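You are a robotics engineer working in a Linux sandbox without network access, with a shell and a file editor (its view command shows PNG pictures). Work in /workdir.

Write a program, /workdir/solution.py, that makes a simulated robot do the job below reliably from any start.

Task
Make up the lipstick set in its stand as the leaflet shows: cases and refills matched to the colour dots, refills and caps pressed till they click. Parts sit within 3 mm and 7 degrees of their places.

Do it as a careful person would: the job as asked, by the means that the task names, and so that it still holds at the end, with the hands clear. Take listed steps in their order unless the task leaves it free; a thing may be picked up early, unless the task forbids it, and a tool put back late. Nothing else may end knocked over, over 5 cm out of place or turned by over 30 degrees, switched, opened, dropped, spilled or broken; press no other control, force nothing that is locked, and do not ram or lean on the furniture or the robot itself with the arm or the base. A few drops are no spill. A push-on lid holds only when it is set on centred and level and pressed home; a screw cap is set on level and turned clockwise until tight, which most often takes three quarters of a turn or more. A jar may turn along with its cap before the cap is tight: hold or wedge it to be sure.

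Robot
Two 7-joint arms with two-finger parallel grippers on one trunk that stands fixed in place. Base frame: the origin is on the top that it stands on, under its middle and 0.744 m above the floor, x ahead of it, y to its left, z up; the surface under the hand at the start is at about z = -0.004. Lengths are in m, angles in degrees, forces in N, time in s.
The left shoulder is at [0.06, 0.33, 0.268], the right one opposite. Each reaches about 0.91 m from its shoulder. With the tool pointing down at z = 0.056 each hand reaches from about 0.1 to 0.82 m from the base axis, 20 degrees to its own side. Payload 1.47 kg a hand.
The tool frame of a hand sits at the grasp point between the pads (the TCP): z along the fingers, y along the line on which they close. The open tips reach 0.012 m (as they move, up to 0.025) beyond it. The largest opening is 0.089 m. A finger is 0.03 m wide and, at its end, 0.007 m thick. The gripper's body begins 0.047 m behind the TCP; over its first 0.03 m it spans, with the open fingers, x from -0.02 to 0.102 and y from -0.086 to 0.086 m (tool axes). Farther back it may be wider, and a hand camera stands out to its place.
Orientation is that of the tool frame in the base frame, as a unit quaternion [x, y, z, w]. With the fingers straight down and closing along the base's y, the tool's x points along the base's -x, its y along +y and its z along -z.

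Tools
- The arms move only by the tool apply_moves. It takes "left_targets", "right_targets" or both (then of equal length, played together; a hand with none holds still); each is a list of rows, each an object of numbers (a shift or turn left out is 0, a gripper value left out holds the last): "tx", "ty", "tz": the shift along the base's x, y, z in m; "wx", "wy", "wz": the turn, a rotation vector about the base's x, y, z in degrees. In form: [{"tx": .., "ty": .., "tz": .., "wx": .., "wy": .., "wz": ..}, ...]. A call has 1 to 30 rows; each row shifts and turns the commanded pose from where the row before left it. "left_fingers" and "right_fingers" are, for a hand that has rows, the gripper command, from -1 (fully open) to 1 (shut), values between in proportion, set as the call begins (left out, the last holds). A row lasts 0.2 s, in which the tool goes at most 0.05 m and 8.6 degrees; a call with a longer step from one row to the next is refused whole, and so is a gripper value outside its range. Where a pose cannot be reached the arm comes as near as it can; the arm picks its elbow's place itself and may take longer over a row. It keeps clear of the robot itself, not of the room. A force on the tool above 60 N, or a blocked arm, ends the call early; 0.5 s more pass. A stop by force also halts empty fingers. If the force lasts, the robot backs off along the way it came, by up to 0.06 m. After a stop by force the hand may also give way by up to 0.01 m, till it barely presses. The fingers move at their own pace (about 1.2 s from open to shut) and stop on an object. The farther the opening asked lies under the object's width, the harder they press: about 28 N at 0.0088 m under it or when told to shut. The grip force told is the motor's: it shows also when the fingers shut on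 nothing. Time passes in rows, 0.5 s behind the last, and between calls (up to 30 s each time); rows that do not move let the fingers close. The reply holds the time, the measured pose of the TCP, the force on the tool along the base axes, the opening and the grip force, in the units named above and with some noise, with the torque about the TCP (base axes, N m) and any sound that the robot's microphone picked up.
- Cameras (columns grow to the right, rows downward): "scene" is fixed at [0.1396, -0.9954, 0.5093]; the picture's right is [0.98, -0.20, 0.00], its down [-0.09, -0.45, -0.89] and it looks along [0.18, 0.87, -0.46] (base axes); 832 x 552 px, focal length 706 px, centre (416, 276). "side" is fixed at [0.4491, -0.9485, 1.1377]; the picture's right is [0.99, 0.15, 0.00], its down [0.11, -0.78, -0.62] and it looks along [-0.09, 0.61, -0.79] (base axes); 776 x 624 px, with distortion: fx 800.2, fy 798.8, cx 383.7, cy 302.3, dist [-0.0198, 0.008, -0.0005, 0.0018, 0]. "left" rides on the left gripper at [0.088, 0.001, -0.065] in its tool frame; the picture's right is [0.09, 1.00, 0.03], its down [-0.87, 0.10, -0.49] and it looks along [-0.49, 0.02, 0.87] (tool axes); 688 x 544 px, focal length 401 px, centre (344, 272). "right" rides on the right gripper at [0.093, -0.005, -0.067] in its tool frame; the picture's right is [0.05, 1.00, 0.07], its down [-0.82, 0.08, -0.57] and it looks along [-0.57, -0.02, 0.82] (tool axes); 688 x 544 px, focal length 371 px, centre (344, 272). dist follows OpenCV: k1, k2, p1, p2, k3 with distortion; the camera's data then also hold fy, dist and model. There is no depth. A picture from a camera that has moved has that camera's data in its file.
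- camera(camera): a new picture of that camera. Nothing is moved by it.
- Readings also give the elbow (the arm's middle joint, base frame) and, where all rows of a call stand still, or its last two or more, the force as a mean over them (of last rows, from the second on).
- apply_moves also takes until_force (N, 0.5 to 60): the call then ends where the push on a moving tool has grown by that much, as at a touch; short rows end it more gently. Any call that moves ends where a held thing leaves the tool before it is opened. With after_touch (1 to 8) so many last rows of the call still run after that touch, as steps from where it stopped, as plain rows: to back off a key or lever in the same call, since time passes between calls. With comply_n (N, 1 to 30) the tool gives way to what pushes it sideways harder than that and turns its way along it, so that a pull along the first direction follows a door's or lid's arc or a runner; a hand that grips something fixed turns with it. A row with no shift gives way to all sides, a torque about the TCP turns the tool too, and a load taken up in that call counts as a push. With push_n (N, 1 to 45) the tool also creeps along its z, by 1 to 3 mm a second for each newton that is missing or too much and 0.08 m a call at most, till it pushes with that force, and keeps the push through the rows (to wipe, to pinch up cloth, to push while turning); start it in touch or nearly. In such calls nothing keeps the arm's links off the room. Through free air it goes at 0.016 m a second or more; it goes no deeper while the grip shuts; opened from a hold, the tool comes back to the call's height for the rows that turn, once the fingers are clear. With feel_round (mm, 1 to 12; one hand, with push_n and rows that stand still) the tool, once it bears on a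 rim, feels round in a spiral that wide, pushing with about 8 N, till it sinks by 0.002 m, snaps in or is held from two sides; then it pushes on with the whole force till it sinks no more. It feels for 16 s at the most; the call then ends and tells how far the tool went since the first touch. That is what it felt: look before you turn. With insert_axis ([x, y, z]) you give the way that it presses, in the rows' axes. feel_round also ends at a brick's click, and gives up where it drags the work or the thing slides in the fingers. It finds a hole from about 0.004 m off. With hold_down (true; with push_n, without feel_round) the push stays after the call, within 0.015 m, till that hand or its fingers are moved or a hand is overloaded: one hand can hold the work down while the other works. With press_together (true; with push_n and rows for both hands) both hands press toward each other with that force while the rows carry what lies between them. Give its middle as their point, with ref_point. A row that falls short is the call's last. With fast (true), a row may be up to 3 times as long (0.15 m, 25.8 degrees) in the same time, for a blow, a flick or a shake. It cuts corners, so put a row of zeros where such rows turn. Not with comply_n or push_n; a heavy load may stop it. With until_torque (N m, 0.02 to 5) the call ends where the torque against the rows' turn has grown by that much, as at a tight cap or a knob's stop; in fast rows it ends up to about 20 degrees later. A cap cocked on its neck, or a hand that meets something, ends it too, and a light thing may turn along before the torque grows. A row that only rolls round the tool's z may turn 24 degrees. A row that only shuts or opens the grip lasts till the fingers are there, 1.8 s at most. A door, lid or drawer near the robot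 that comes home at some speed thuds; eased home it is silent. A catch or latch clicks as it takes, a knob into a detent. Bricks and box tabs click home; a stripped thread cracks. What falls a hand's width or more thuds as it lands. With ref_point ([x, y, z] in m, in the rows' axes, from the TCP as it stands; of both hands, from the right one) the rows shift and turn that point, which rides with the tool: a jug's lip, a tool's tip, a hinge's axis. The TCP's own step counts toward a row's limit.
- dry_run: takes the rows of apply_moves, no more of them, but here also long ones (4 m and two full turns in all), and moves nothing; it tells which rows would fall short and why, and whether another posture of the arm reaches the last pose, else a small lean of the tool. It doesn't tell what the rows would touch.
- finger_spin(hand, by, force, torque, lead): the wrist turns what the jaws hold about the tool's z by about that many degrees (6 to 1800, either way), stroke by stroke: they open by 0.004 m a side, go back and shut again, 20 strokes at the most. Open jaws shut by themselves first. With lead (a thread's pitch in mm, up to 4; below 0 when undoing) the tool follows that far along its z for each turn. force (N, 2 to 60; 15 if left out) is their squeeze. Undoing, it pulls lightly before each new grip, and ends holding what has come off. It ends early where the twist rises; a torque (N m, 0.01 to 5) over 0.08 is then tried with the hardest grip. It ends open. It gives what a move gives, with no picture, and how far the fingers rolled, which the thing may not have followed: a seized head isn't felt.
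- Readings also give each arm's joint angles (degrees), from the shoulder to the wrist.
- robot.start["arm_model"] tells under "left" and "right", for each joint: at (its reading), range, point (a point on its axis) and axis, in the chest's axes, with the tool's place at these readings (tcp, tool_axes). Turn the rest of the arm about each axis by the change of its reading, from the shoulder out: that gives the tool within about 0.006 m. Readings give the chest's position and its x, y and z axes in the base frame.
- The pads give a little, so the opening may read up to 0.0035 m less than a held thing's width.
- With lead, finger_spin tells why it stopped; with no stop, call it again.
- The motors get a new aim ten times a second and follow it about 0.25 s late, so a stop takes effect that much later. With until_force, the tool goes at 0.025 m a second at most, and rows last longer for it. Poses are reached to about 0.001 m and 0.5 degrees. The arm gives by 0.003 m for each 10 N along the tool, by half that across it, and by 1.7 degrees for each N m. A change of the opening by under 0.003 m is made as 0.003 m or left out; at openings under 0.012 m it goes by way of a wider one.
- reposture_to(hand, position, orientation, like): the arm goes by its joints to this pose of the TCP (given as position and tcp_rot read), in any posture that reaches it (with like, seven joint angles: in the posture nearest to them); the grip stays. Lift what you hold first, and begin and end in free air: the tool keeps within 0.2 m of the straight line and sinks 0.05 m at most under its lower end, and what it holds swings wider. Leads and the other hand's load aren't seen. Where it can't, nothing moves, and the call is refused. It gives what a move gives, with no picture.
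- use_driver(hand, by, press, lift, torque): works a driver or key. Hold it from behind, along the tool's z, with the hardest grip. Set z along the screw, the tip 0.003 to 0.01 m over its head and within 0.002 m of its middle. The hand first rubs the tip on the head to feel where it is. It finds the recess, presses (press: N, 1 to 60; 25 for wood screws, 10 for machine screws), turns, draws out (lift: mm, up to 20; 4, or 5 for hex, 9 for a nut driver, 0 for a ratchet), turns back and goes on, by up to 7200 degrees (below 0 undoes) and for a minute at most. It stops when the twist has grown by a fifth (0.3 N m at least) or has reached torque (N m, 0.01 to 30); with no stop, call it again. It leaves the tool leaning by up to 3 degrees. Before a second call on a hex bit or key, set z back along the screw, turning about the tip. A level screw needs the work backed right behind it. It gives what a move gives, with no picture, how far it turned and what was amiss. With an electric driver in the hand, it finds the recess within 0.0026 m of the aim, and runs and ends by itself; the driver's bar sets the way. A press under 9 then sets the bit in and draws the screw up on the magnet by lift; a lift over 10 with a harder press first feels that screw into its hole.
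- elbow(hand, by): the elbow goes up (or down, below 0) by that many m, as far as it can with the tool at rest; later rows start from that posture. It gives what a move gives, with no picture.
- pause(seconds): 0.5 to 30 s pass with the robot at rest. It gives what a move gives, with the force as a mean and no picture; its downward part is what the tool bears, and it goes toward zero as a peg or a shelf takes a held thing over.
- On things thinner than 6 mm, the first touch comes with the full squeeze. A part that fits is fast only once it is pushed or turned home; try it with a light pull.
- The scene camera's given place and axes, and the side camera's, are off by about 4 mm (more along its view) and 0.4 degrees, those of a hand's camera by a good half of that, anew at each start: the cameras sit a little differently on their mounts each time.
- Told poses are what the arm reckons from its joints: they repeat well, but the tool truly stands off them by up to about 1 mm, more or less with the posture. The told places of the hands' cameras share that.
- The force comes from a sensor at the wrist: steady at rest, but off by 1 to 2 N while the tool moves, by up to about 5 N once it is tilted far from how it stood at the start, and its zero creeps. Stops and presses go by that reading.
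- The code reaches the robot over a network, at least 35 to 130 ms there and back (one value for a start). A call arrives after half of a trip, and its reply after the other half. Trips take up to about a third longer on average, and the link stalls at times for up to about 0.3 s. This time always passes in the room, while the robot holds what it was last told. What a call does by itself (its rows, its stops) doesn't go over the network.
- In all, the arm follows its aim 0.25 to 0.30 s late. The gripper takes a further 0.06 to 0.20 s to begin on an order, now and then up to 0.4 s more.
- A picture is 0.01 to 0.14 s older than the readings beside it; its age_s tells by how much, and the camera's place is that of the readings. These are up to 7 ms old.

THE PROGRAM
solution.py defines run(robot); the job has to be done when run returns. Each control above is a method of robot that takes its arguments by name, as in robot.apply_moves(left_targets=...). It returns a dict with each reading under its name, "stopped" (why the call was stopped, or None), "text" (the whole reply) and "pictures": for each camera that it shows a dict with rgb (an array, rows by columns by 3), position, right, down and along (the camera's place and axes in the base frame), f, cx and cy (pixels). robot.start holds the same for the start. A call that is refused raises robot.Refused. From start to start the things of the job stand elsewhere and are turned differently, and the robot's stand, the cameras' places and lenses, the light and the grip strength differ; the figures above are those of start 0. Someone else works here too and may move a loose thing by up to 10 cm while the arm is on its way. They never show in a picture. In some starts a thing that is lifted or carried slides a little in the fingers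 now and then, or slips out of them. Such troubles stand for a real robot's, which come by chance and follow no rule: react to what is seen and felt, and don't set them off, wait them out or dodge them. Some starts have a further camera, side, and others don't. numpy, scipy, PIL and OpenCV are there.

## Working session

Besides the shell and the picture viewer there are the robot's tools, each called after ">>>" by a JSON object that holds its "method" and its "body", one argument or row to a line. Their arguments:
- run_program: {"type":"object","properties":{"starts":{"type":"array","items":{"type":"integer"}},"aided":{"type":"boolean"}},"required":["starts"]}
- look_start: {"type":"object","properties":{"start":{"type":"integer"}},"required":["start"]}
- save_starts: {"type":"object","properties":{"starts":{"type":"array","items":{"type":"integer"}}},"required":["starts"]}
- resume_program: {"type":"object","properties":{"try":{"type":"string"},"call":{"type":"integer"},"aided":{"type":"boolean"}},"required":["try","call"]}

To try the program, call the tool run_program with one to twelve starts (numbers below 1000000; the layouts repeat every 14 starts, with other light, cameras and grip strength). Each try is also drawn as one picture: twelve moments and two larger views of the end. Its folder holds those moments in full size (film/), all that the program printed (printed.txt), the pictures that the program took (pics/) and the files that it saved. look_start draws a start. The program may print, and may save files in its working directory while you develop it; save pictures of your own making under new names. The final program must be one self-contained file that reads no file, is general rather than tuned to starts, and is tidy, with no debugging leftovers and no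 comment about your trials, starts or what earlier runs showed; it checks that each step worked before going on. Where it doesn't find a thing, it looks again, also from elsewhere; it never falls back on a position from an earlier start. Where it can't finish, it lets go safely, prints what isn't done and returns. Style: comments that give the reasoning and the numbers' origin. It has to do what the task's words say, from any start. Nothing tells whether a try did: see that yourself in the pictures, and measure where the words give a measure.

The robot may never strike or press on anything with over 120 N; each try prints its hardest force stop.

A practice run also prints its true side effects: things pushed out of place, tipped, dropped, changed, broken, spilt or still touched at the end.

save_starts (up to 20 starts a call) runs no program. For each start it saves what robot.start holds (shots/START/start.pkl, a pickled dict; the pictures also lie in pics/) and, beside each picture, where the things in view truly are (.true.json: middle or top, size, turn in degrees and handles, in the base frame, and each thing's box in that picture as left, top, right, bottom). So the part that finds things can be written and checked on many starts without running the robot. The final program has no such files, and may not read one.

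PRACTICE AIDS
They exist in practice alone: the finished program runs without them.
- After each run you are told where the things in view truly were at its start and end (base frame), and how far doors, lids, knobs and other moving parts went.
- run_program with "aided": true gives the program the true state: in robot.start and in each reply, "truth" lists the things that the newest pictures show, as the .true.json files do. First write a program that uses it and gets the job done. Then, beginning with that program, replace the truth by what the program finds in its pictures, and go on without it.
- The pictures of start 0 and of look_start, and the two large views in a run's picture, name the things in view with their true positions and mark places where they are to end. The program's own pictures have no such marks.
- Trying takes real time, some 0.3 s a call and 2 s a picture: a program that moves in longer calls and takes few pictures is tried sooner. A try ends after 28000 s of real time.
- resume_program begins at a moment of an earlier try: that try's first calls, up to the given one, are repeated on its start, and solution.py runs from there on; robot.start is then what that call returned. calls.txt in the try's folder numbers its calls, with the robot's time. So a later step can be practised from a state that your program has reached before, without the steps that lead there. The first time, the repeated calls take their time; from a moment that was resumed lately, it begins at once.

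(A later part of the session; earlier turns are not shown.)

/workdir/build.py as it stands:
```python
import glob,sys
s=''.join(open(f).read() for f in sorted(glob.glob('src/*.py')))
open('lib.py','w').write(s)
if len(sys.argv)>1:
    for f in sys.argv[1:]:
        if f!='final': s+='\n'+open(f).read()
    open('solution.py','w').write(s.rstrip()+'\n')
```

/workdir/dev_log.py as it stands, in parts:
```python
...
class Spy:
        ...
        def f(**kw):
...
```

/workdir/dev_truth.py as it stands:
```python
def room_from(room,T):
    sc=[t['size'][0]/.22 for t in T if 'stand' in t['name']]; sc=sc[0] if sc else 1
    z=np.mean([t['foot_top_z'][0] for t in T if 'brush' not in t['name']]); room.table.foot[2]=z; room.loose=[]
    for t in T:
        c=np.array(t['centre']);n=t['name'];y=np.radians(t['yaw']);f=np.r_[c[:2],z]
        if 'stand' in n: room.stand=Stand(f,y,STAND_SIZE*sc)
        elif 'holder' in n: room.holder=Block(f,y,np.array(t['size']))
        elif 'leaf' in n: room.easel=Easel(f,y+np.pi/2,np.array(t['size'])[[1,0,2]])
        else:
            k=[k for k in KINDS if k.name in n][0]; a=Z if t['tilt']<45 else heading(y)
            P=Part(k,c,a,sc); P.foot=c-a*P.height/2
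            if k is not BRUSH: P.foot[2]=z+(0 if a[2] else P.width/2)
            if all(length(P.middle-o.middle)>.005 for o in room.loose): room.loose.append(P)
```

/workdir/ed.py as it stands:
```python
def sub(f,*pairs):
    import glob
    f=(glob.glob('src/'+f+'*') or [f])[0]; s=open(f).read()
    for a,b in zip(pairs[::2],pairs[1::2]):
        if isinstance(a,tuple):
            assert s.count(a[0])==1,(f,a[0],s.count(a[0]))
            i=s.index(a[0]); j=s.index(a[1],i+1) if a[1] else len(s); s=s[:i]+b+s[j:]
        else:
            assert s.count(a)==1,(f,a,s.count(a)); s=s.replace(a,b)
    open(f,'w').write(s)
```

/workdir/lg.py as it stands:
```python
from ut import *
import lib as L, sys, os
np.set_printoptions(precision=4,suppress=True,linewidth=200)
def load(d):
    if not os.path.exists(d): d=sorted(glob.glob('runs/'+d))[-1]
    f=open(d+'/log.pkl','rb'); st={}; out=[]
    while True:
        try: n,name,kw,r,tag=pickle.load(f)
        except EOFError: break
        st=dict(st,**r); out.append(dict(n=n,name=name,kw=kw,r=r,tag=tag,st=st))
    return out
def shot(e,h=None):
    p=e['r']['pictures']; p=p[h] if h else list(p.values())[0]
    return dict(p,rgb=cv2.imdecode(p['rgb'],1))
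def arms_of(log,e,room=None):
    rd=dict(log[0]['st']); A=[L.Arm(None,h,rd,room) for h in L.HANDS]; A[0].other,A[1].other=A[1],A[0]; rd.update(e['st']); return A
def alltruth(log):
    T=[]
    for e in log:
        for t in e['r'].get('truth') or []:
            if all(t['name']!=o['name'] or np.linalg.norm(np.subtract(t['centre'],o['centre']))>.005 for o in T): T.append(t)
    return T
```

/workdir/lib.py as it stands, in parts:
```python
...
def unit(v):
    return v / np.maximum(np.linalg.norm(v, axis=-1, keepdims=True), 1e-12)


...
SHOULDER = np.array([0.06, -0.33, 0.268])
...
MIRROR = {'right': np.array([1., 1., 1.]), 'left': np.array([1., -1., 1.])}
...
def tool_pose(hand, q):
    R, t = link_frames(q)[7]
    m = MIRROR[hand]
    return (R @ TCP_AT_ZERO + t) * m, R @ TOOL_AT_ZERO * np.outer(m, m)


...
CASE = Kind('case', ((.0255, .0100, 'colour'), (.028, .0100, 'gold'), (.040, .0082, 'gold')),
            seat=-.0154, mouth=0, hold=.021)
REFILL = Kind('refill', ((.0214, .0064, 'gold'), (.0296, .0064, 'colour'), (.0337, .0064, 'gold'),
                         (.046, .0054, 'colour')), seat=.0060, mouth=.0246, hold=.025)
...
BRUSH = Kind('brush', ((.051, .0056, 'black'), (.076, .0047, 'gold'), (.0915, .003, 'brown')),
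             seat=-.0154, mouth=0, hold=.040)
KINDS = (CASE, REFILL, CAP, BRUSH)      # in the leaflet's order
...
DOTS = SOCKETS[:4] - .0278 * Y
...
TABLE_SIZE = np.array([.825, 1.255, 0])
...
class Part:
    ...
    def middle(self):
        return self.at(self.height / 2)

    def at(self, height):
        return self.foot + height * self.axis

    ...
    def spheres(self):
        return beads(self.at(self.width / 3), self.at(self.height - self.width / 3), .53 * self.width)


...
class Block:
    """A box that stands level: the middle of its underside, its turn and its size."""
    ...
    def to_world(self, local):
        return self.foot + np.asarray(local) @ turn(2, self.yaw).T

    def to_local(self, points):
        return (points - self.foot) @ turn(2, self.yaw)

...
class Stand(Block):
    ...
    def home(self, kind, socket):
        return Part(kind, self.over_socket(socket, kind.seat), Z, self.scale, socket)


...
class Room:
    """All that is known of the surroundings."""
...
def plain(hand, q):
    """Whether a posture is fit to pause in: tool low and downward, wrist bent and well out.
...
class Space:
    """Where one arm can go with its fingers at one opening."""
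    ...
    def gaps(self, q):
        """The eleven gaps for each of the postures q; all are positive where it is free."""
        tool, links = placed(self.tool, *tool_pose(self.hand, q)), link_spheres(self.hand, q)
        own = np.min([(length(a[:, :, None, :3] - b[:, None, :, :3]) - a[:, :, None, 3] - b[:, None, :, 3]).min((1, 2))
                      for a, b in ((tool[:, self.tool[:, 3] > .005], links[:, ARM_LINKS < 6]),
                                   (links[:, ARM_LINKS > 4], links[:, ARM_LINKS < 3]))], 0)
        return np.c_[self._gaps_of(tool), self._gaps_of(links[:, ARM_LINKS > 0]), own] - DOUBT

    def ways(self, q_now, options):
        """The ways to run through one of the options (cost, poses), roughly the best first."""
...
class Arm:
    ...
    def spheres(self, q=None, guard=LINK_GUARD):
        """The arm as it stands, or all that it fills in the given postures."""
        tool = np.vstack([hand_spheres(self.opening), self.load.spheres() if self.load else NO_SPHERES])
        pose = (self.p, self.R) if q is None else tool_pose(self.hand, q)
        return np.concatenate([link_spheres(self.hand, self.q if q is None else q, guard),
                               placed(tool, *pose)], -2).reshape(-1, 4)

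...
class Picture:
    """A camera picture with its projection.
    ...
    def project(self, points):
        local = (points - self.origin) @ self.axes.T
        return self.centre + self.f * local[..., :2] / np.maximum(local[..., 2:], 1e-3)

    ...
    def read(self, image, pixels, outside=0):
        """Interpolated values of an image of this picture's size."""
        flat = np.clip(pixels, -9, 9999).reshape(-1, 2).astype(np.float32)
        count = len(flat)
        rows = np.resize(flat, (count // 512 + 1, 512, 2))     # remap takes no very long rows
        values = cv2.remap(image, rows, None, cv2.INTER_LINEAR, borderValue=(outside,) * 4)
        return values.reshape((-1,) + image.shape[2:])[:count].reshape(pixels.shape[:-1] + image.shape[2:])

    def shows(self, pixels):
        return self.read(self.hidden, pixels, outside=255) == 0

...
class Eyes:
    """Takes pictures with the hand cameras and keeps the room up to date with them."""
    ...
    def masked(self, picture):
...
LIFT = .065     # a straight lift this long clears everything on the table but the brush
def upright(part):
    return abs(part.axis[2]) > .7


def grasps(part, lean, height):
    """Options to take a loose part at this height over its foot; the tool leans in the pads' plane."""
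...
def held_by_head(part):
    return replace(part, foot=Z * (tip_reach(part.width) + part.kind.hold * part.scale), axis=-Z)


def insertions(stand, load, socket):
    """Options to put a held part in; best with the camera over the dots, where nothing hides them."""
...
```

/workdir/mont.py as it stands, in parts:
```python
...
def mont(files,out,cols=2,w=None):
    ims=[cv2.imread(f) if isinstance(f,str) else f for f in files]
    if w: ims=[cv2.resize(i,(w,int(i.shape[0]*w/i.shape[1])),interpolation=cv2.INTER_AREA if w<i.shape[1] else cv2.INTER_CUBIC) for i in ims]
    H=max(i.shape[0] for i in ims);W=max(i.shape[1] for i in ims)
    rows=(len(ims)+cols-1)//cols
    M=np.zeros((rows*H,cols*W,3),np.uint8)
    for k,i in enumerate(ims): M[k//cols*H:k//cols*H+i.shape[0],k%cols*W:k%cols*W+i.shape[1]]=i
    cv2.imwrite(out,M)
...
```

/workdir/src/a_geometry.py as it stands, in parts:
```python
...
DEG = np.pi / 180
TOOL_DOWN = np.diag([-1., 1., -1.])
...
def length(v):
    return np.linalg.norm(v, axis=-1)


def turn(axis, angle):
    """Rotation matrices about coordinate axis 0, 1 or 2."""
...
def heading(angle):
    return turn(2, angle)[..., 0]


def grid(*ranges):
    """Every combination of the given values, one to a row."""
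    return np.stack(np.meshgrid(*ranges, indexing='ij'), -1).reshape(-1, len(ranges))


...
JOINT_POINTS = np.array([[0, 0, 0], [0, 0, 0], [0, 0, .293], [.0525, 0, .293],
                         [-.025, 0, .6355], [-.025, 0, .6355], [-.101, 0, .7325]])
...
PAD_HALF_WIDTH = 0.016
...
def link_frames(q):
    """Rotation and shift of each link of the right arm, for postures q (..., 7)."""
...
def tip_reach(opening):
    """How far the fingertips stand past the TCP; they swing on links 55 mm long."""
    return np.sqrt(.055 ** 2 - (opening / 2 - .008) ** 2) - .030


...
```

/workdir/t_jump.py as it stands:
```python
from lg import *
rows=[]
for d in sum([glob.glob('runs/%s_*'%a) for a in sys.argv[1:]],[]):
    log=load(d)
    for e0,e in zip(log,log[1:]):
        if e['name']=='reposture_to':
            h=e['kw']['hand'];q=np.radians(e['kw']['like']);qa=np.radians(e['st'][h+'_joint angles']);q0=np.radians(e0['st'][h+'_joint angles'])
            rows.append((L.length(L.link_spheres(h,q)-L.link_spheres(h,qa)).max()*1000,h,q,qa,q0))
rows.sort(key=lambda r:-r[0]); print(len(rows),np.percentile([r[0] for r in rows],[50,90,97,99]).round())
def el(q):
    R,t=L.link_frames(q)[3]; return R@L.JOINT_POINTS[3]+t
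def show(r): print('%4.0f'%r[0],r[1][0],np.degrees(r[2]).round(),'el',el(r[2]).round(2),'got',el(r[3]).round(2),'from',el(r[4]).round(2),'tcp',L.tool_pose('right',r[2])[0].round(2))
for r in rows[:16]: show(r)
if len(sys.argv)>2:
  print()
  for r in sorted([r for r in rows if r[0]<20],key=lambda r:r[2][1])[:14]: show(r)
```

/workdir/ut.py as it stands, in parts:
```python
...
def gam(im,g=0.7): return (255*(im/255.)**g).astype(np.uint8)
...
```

```bash
cd /workdir && cat >> t_jump.py <<'E'
def elev(q):
    R,t=L.link_frames(q)[5]; w=R@L.JOINT_POINTS[5]+t-L.SHOULDER; return np.degrees(np.arcsin(w[2]/L.length(w)))
E=np.array([(elev(r[2]),r[0]) for r in rows])
for a in range(-10,90,10):
    m=(E[:,0]>=a)&(E[:,0]<a+10)
    if m.any(): print(a,m.sum(),np.sort(E[m,1])[-4:].round())
E
python t_jump.py 014 015 017 | tail -10
python - <<'E'
from ed import sub
sub('h_',('def grasps(','def pose_for'),'''def grasps(part, lean, height, across=None, skew=0.):
    """Options to take a loose part at this height over its foot.

    The tool leans in the plane of its pads. 'across' is where on the fingertips' edge the
    part is taken, from the middle toward the lower corner. A lying part may be taken
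    askew: the shutting fingers swing it into line.
    """
    tips = part.at(height)
    if upright(part):
        yaws = np.arange(0, 360, 15) * DEG
        # So near the lower corner that this dips by 2.5 mm only and will clear the stand.
        usual = PAD_HALF_WIDTH - .0025 / max(np.sin(abs(lean)), .0025 / PAD_HALF_WIDTH)
    else:
        yaws = np.arctan2(part.axis[1], part.axis[0]) + skew + np.array([0, np.pi])
        # The tips reach well past the axis, but stay 2 mm over the table.
        tips = tips - Z * min(part.width / 2 - .002, .006)
        usual = PAD_HALF_WIDTH * (lean != 0)
    across = (usual if across is None else across) * (-1 if lean < 0 else 1)
    options = []
    for R in turn(2, yaws) @ TOOL_DOWN @ turn(1, lean):
        p = tips + R @ [across, 0, -tip_reach(part.width)]
        back = Z if part.kind is BRUSH else -R[:, 2]
        options.append(((abs(lean) + 2 * abs(skew)) / (25 * DEG), [(p + LIFT * back, R), (p, R)]))
    return options


def ready_grasps(part):
    """Grasps from which a part can go straight in, or straight to the other hand."""
    if upright(part):
        return [option for lean in np.array([0, 15, -15, 30, -30]) * DEG
                for option in grasps(part, lean, part.kind.hold * part.scale)]
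    return grasps(part, 0, 0)


def makeshift_grasps(part):
    """Grasps good enough to get a part out of a tight place."""
    leans = np.array([0, 10, 20, 30, 45, -10, -20, -30, -45, -60]) * DEG
    if upright(part):
        return [option for lean in leans for across in (None, -.008)
                for option in grasps(part, lean, part.kind.hold * part.scale, across)]
    # The soft tip of a refill or the brush is left alone.
    firm = part.kind.zones[-2 if part.kind in (REFILL, BRUSH) else -1][0] * part.scale
    return [(cost + abs(share - .5), poses) for lean in leans for skew in np.array([0, 15, -15, 30, -30]) * DEG
            for share in ((.2, .5, .8) if lean else (0, .5, 1))
            for cost, poses in grasps(part, lean, share * firm, skew=skew)]


''')
E
python - <<'E'
import numpy as np
exec(open('/workdir/src/a_geometry.py').read())
for l in(.5,-.5):
    R=TOOL_DOWN@turn(1,l); p=R@[.016*np.sign(l),0,-.025]; print([(p+R@[x,0,.025])[2].round(4) for x in(-.016,.016)],(p+R@[.097,0,-.078])[2])
E
```

```text
-10 3 [ 2.  3. 11.]
0 91 [10. 14. 14. 15.]
10 197 [23. 23. 24. 25.]
20 123 [19. 21. 25. 31.]
30 112 [ 28. 105. 212. 224.]
40 83 [17. 19. 31. 68.]
50 46 [ 80. 102. 131. 140.]
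60 17 [ 11.  22.  22. 120.]
70 18 [164. 222. 223. 248.]
80 3 [  3.   4. 186.]
[np.float64(0.0), np.float64(0.0153)] 0.14456608973698332
[np.float64(0.0153), np.float64(0.0)] 0.05155753524776795
```

```bash
cd /workdir && python - <<'E'
from ed import sub
sub('h_','[0, 10, 20, 30, 45, -10, -20, -30, -45, -60]','[0, 10, 20, 30, 45, 60, -10, -20, -30]')
sub('c_',('def plain(','@dataclass'),'''def plain(hand, q):
    """Whether a posture is fit to pause in: tool low and downward, wrist bent and well out.

    reposture_to only takes a posture near the one asked. With a straight wrist, or with
    the upper arm leaning far back, the nearest that it finds may be quite another.
    """
    p, R = tool_pose(hand, q)
    wrist = p - .2 * R[..., 2] - SHOULDER * MIRROR[hand]
    return ((p[..., 2] < .5) & (p[..., 0] > 0) & (R[..., 2, 2] < 0) & (length(wrist[..., :2]) > .15)
            & (np.abs(q[..., 5]) > 15 * DEG) & (q[..., 1] > -52 * DEG))


''',"                # Stops, a straight elbow or wrist and a twisted arm make fine moves poor.\n","                # Stops, a straight elbow or wrist, leaning back and twisting make moves unsure.\n",
"+ np.exp(-np.abs(q[:, 5]) / (15 * DEG)) + .08","+ np.exp(-np.abs(q[:, 5]) / (15 * DEG)) + 2 * np.maximum(-50 * DEG - q[:, 1], 0)\n                        + .08")
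E
cat > t_feas.py <<'E'
from lg import *
import time
from lib import *
exec(open('dev_truth.py').read())
TB=pickle.load(open('tables.pkl','rb'))
def mkroom(s):
    log=load('01[47]_start%d'%s); room=L.Room(L.Block(TB[s][0],TB[s][1],L.TABLE_SIZE)); room_from(room,alltruth(log)); return room,log
if __name__=='__main__':
  for s in map(int,sys.argv[1:]):
    room,log=mkroom(s); t0=time.time()
    q0={h:np.radians(log[0]['st'][h+'_joint angles']) for h in L.HANDS}
    o=[]
    for P in room.loose:
        r=[]
        for g in (ready_grasps,makeshift_grasps):
            for h in L.HANDS:
                for play in (.016,.008):
                    S=L.Space(room,h,P.width+play,without=[P.foot])
                    w=next(S.ways(q0[h],g(P)),None)
                    if w:
                        R=w.poses[0][1]; r.append(f"{h[0]}{'' if g is ready_grasps else '*'}{'' if play>.01 else 't'}{w.cost:.1f}"+f"/{np.degrees(np.arcsin(R[2,0])):.0f}/{np.degrees(np.arcsin(R[:,1]@P.axis)):.0f}g{S.gaps(w.postures).min(0)[4]*1000:.0f}"); break
            if r: break
        if g is not ready_grasps or len(r)==1 and float(r[0].split('/')[0].lstrip('lrt'))>1.5: o.append(P.kind.name[:3]+str(P.middle.round(2)[:2])+':'+(','.join(r) or 'NONE'))
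    print(s,' '.join(o),f'{time.time()-t0:.0f}s')
    room.seated=[(k,i) for k in L.KINDS[:3] for i in range(4)]; o=[]; room.loose=[]
    for k,i in [(k,i) for k in (L.REFILL,) for i in range(4)]+[(L.BRUSH,4)]:
        P=room.stand.home(k,i); r=[]
        for h in L.HANDS:
            w=next(L.Space(room,h,P.width+.01,without=[P.foot]).ways(q0[h],L.insertions(room.stand,L.held_by_head(P),i)),None)
            if not w or w.cost>1.2: o.append(f'{i}{h[0]}{w and round(w.cost,1)}')
    if o: print('    ins',o)
E
python build.py; export OMP_NUM_THREADS=1 OPENBLAS_NUM_THREADS=1; (python t_feas.py 0 1 2 4 6 7 > /tmp/a.txt 2>&1 & python t_feas.py 8 9 10 11 12 13 > /tmp/b.txt 2>&1; wait); cat /tmp/a.txt /tmp/b.txt
```

```text
0 cap[0.2  0.04]:l*0.7/0/-0g52,r*0.5/0/-0g52 4s
1 ref[ 0.13 -0.22]:l*1.5/-10/-0g10,r*2.4/-10/-0g10 4s
2 ref[ 0.17 -0.11]:l*0.8/0/-0g26,r*1.3/0/-0g26 ref[ 0.06 -0.09]:l*1.4/0/-0g12,r*1.7/0/-0g12 ref[ 0.13 -0.04]:l*1.3/0/0g16,r*1.4/0/0g16 5s
4 ref[ 0.14 -0.25]:l*2.1/-20/-0g10,r*2.4/-30/-0g19 cap[0.06 0.22]:l*3.3/45/0g9,r*2.9/45/0g9 ref[ 0.17 -0.29]:l*3.3/-20/15g8,r*2.8/-30/-0g10 5s
6 cap[ 0.09 -0.02]:l*2.0/-30/-0g19,r*2.0/-30/-0g19 4s
7 ref[ 0.13 -0.26]:l*2.4/-20/0g6,r*3.0/-30/0g10 ref[ 0.18 -0.28]:l*1.8/0/0g5,r*2.5/-30/0g11 ref[ 0.38 -0.33]:l*2.2/-20/-0g118,r*1.8/0/-0g173 5s
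8  3s
    ins ['4r1.6']
9 cas[0.06 0.25]:l*3.0/-30/0g13,r*2.6/-30/0g5 cap[0.18 0.44]:l2.7/0/0g1 4s
    ins ['0l1.7', '1l1.4']
10 ref[ 0.12 -0.26]:l*5.7/60/15g5,r*5.5/60/15g5 3s
11 cap[0.07 0.44]:l*2.3/-20/0g25 4s
12  3s
13  3s
```

```bash
cd /workdir && cat > gt.py <<'E'
from lg import *
from lib import *
exec(open('dev_truth.py').read())
ORD={0:([(288,32),(145,43),(101,-1),(57,204)],[(355,-252),(301,-387),(128,-67),(410,-485)]),
1:([(362,320),(481,532),(350,518),(581,405)],[(296,7),(127,-218),(177,118),(314,-191)]),
2:([(437,531),(134,205),(322,298),(352,262)],[(171,-113),(387,-68),(65,-92),(132,-42)]),
4:([(447,133),(285,323),(313,222),(484,37)],[(140,-125),(141,-250),(440,-311),(174,-292)]),
5:([(185,135),(200,390),(325,300),(453,392)],[(382,-320),(425,-253),(335,-352),(419,-182)]),
6:([(388,137),(291,216),(358,84),(244,67)],[(130,-136),(356,-291),(413,-252),(300,-477)]),
7:([(164,28),(292,152),(104,168),(124,-112)],[(126,-260),(175,-279),(471,-398),(377,-330)]),
8:([(404,213),(82,181),(328,69),(256,64)],[(293,-308),(389,-391),(316,-373),(212,-519)]),
9:([(17,516),(122,611),(56,254),(142,485)],[(350,12),(372,-99),(307,-92),(183,-20)]),
10:([(143,9),(222,9),(337,243),(189,-35)],[(115,-187),(116,-258),(430,-18),(185,-320)]),
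11:([(390,202),(455,497),(298,310),(349,366)],[(215,-104),(377,-300),(275,-151),(243,-243)]),
12:([(83,136),(143,203),(415,202),(310,149)],[(100,-180),(180,-192),(164,-249),(428,-266)]),
13:([(105,4),(227,-215),(472,217),(65,48)],[(468,-323),(297,-301),(154,-481),(192,-284)])}
TB=pickle.load(open('tables.pkl','rb'))
def true_room(log,s):
    s%=14; room=Room(Block(TB[s][0].copy(),TB[s][1],TABLE_SIZE)); room_from(room,alltruth(log))
    for P in room.loose:
        if P.kind in (CASE,REFILL) and s in ORD: P.socket=int(np.argmin(length(np.array(ORD[s][P.kind is REFILL])/1000-P.middle[:2])))
    return room
def dirs(*pats): return [(d,int(d.split('start')[1])) for p in pats for d in sorted(glob.glob('runs/'+p+('*' if 'start' not in p else '')),key=lambda d:int(d.split('start')[1]))]
def pics(log,room,tags=None):
    for e in log:
        if e['name']=='camera' and (tags is None or e['tag'] in tags):
            A=arms_of(log,e,room); arm=A[e['kw']['camera']=='right']
            yield e,arm,Eyes(None,A,room).masked(Picture(shot(e)))
def crop(pic,P,half=.035,out=80,im=None):
    u=pic.project(P); r=half*pic.f/((P-pic.origin)@pic.axes[2]); k=2*r/out
    M=np.array([[k,0,u[0]-r+k/2],[0,k,u[1]-r+k/2]])
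    return cv2.warpAffine(pic.rgb[:,:,::-1].astype(np.uint8) if im is None else im,M,(out,out),flags=cv2.INTER_CUBIC|cv2.WARP_INVERSE_MAP)
E
python - <<'E'
from gt import *
ims=[]
for d,s in dirs('014','017'):
    log=load(d); room=true_room(log,s); PS=[p for _,_,p in pics(log,room,['survey'])]
    parts=sorted(room.loose,key=lambda P:(KINDS.index(P.kind),P.socket or 0))
    for m,h in [(P.middle,.035) for P in parts]+[(room.stand.to_world(DOTS[i]),.035) for i in (0,3)]+[(room.holder.foot,.12)]:
        c=[p for p in PS if p.shows(p.project(m[None]))[0] and unit(p.origin-m)[2]>np.cos(42*DEG)]
        ims.append(gam(crop(c[0],m,h,100),.8) if c else np.zeros((100,100,3),np.uint8))
mont(ims,'v/a.png',16)
E
```

```text
(no output)
```

View /workdir/v/a.png

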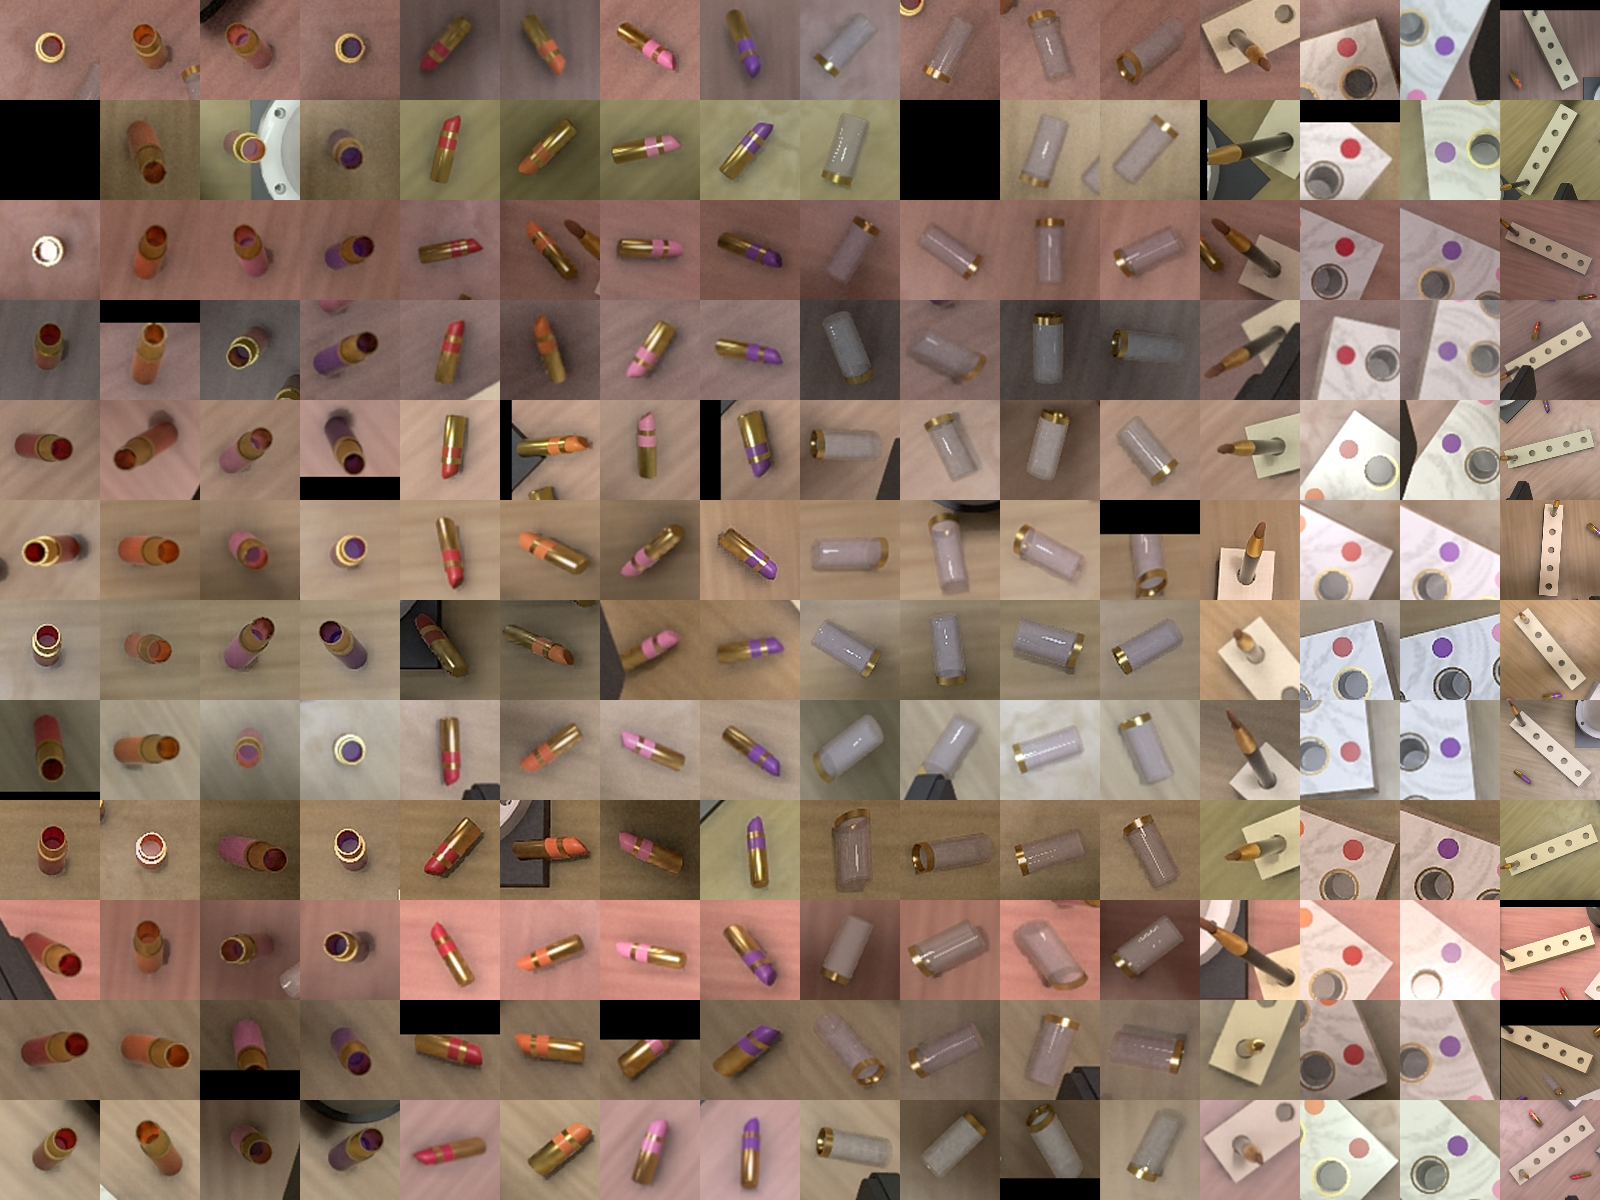

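```bash
cd /workdir && cat > t_stats.py <<'E'
from gt import *
CH=np.array([[1,-1,0],[0,1,-1],[1/3,1/3,1/3]]).T
rows=[]
for d,s in dirs('014','017'):
    log=load(d); room=true_room(log,s)
    for e,arm,p in pics(log,room):
        for P in room.loose:
            v=unit(p.origin-P.middle)
            if v[2]<np.cos(45*DEG) or not p.shows(p.project(P.spheres()[:,:3])).all(): continue
            u=v-(v@P.axis)*P.axis
            if length(u)<.35: continue
            u=unit(u); w=np.cross(P.axis,u)
            ring=p.project(np.array([P.at(h*P.height)+w*k for h in(0,.3,.6,1) for k in(-.03,-.022,.022,.03)])); ok=p.shows(ring)
            if ok.sum()<6: continue
            bg=np.median(p.read(p.log,ring)[ok]@CH,0); lo=0
            for hi,r,surf in P.kind.zones:
                if hi-lo>.0045:
                    pts=np.array([P.at((lo+(hi-lo)*t)*P.scale)+r*(np.cos(a)*u+np.sin(a)*w) for t in(.35,.5,.65) for a in(-.7,-.35,0,.35,.7)])
                    rows.append((s,arm.hand,P.kind.name,surf,P.socket if surf=='colour' else -1,length(p.origin-P.middle),np.median(p.read(p.log,p.project(pts))@CH,0),bg))
                lo=hi
        S=room.stand
        for i in range(4):
            c=S.to_world(DOTS[i]*S.scale); pts=p.project(c+np.array([[0,0,0]]+[heading(S.yaw)*k for k in(-.018,-.013,.013,.018)]))
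            if p.shows(pts).all() and unit(p.origin-c)[2]>.7:
                x=p.read(p.log,pts)@CH; rows.append((s,arm.hand,'dot','colour',i,length(p.origin-c),x[0],np.median(x[1:],0)))
pickle.dump(rows,open('stats.pkl','wb'))
E
python t_stats.py; cat > t_plot.py <<'E'
from gt import *
rows=pickle.load(open('stats.pkl','rb'))
W={}
for r in rows:
    if r[2]=='dot' and r[7][2]<np.log(240): W.setdefault(r[:2],[]).append(r[7])
W={k:np.median(v,0) for k,v in W.items()}; print(np.array(list(W.values()))[:,:2].round(2).T)
col={0:(0,0,220),1:(0,140,255),2:(200,120,255),3:(160,0,120),'gold':(0,170,170),'clear':(255,160,0),'black':(0,0,0),'brown':(30,60,110)}
def panel(sel,f,title,bgs=False):
    im=np.full((520,460,3),255,np.uint8); P=lambda c:(int(130+c[0]*180),int(290-c[1]*180))
    for k in np.arange(-1.5,2,.5): cv2.line(im,P((k,-3)),P((k,3)),(220,)*3 if k else (120,)*3); cv2.line(im,P((-3,k)),P((3,k)),(220,)*3 if k else (120,)*3)
    for r in rows:
        if sel(r) and r[:2] in W:
            if bgs: cv2.circle(im,P(r[7]-W[r[:2]]),1,(0,200,0),-1)
            cv2.circle(im,P(f(r)),2,col[r[4] if r[4]>=0 else r[3]],-1)
    cv2.putText(im,title,(5,20),0,.6,(0,0,0)); return im
wb=lambda r:r[6]-W[r[:2]]; df=lambda r:r[6]-r[7]
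mont([panel(lambda r:r[2]=='dot',wb,'dot wb')]+[panel(lambda r:r[2] in k,wb,str(k)+' wb',True) for k in (['case'],['refill'],['cap','brush'])]+[panel(lambda r:r[2] in('cap','brush'),lambda r:(df(r)[0]+df(r)[1],df(r)[2]),'a+b vs l diff')]+[panel(lambda r:r[2] in k,df,str(k)+' diff') for k in (['case'],['refill'],['cap','brush'])],'v/a.png',4)
E
python t_plot.py
```

```text
[[ 0.13 -0.03 -0.01  0.04  0.12  0.14  0.06 -0.05  0.01  0.05  0.07  0.13 -0.03  0.07 -0.03  0.05  0.15  0.02  0.12  0.06  0.12  0.07 -0.02  0.09]
 [ 0.1  -0.    0.11  0.01  0.01  0.05  0.02  0.01  0.06  0.02 -0.01  0.02 -0.07  0.01 -0.05 -0.02  0.09  0.12  0.07  0.1   0.05  0.11  0.09 -0.05]]
```

View /workdir/v/a.png

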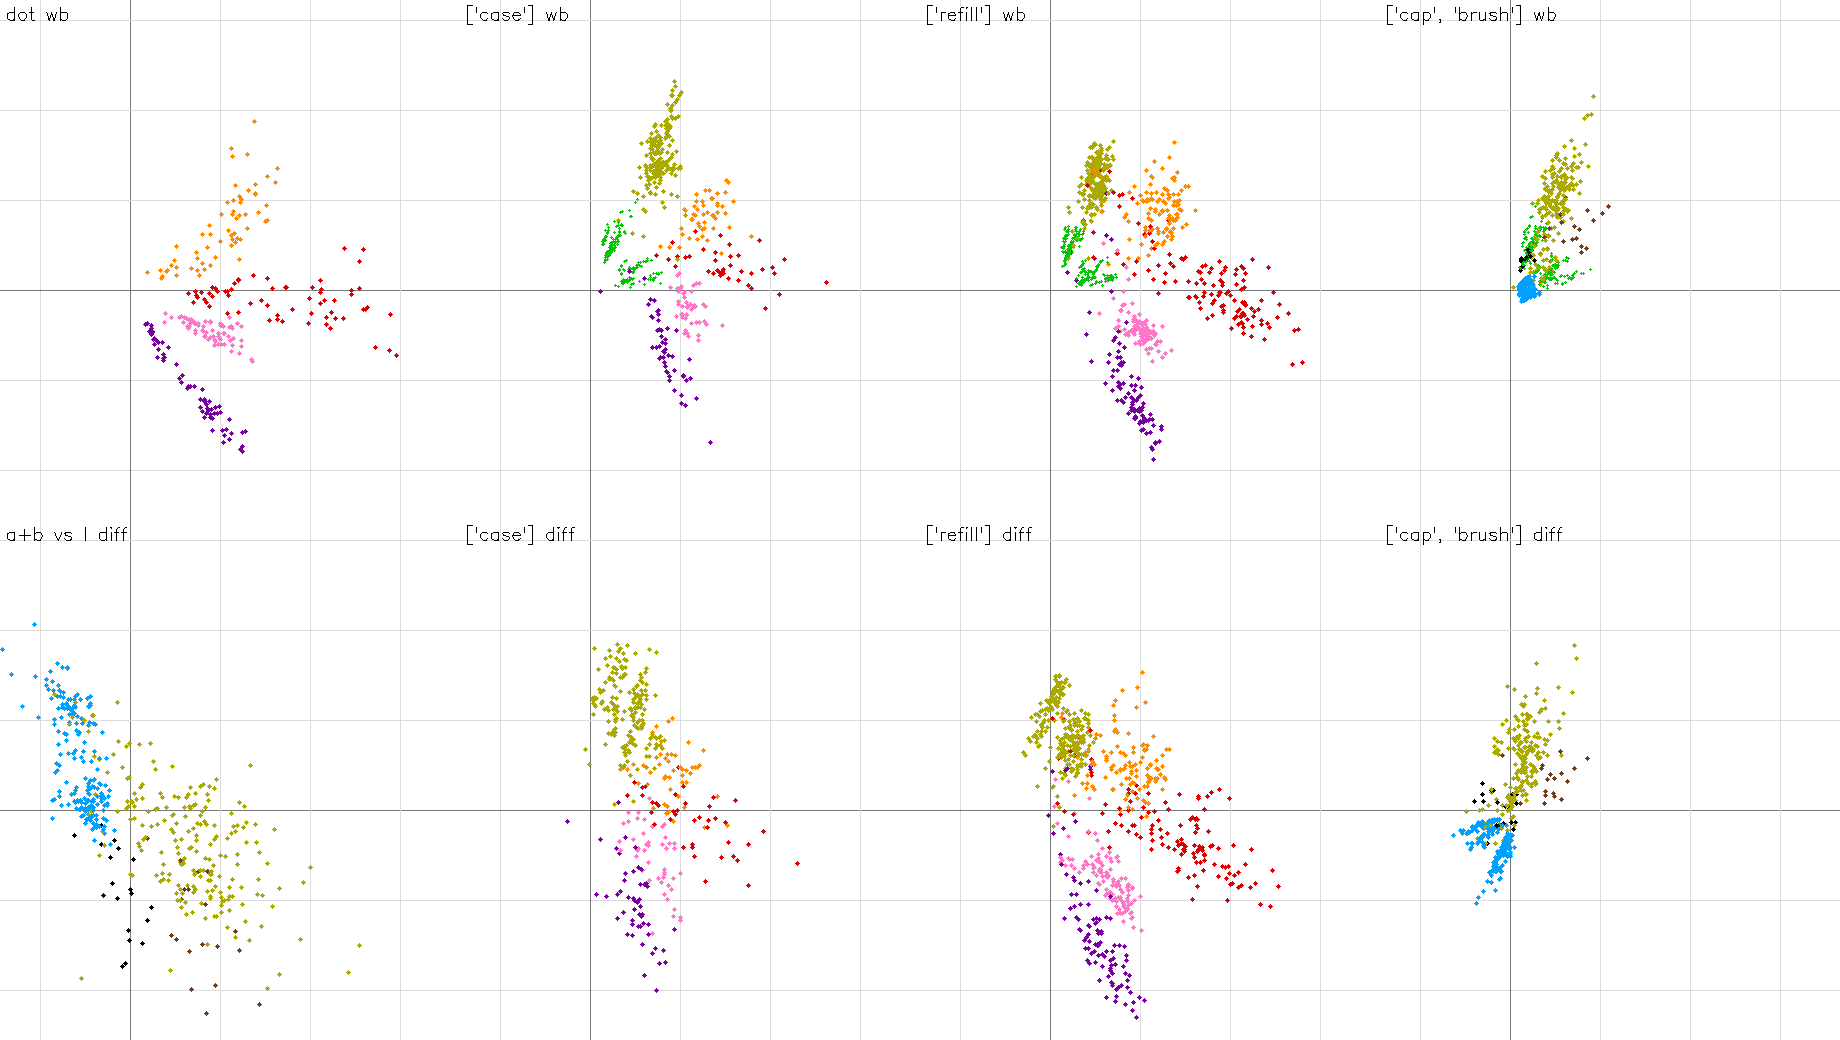

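```bash
cd /workdir && python - <<'E'
from gt import *
H=[];S=[]
for d,s in dirs('014','017'):
    log=load(d); room=true_room(log,s); sc=room.stand.scale
    b=[P for P in room.loose if P.kind is BRUSH][0]
    print(s,round(sc,3),(room.holder.size/sc*1000).round(),(room.holder.to_local(b.foot)/sc*1000).round(),(room.easel.size*1000).round(),end=' | ' if len(H)%2==0 else '\n')
    best=None
    for e,arm,p in pics(log,room):
        B=room.holder; U,V=np.meshgrid(np.arange(-.125,.125,.0004),np.arange(-.03,.03,.0004))
        px=p.project(B.to_world(np.stack([U*sc,V*sc,0*U+B.size[2]],-1))); k=p.shows(px[::9,::9]).mean()-length(p.origin-B.foot)*.5
        if best is None or k>best[0]: best=k,p.read(p.rgb,px)[:,:,::-1].astype(np.uint8)
    import ut
    H.append(ut.grid(best[1],.0004,.01,.125,.03))
mont(H,'v/a.png',3)
E
```

```text
0 0.982 [211.  43.  15.] [84. -0.  5.] [180. 391. 247.] | 9 1.041 [210.  43.  15.] [84.  0.  4.] [185. 402. 254.]
1 0.964 [211.  44.  16.] [85.  0.  5.] [185. 404. 255.] | 2 0.991 [210.  43.  15.] [84. -1.  5.] [179. 391. 247.]
4 0.986 [210.  43.  15.] [84. -0.  5.] [192. 420. 265.] | 6 1.018 [210.  43.  16.] [84.  1.  5.] [182. 397. 251.]
7 0.991 [210.  43.  15.] [84. -1.  5.] [181. 394. 249.] | 8 1.027 [210.  43.  16.] [84. -0.  5.] [183. 398. 252.]
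10 1.027 [210.  43.  16.] [84. -0.  5.] [184. 402. 254.] | 11 1.014 [211.  43.  16.] [84. -1.  5.] [185. 403. 254.]
12 1.036 [210.  43.  15.] [84.  0.  5.] [185. 403. 254.] | 13 1.023 [211.  43.  16.] [84.  0.  5.] [179. 390. 247.]
```

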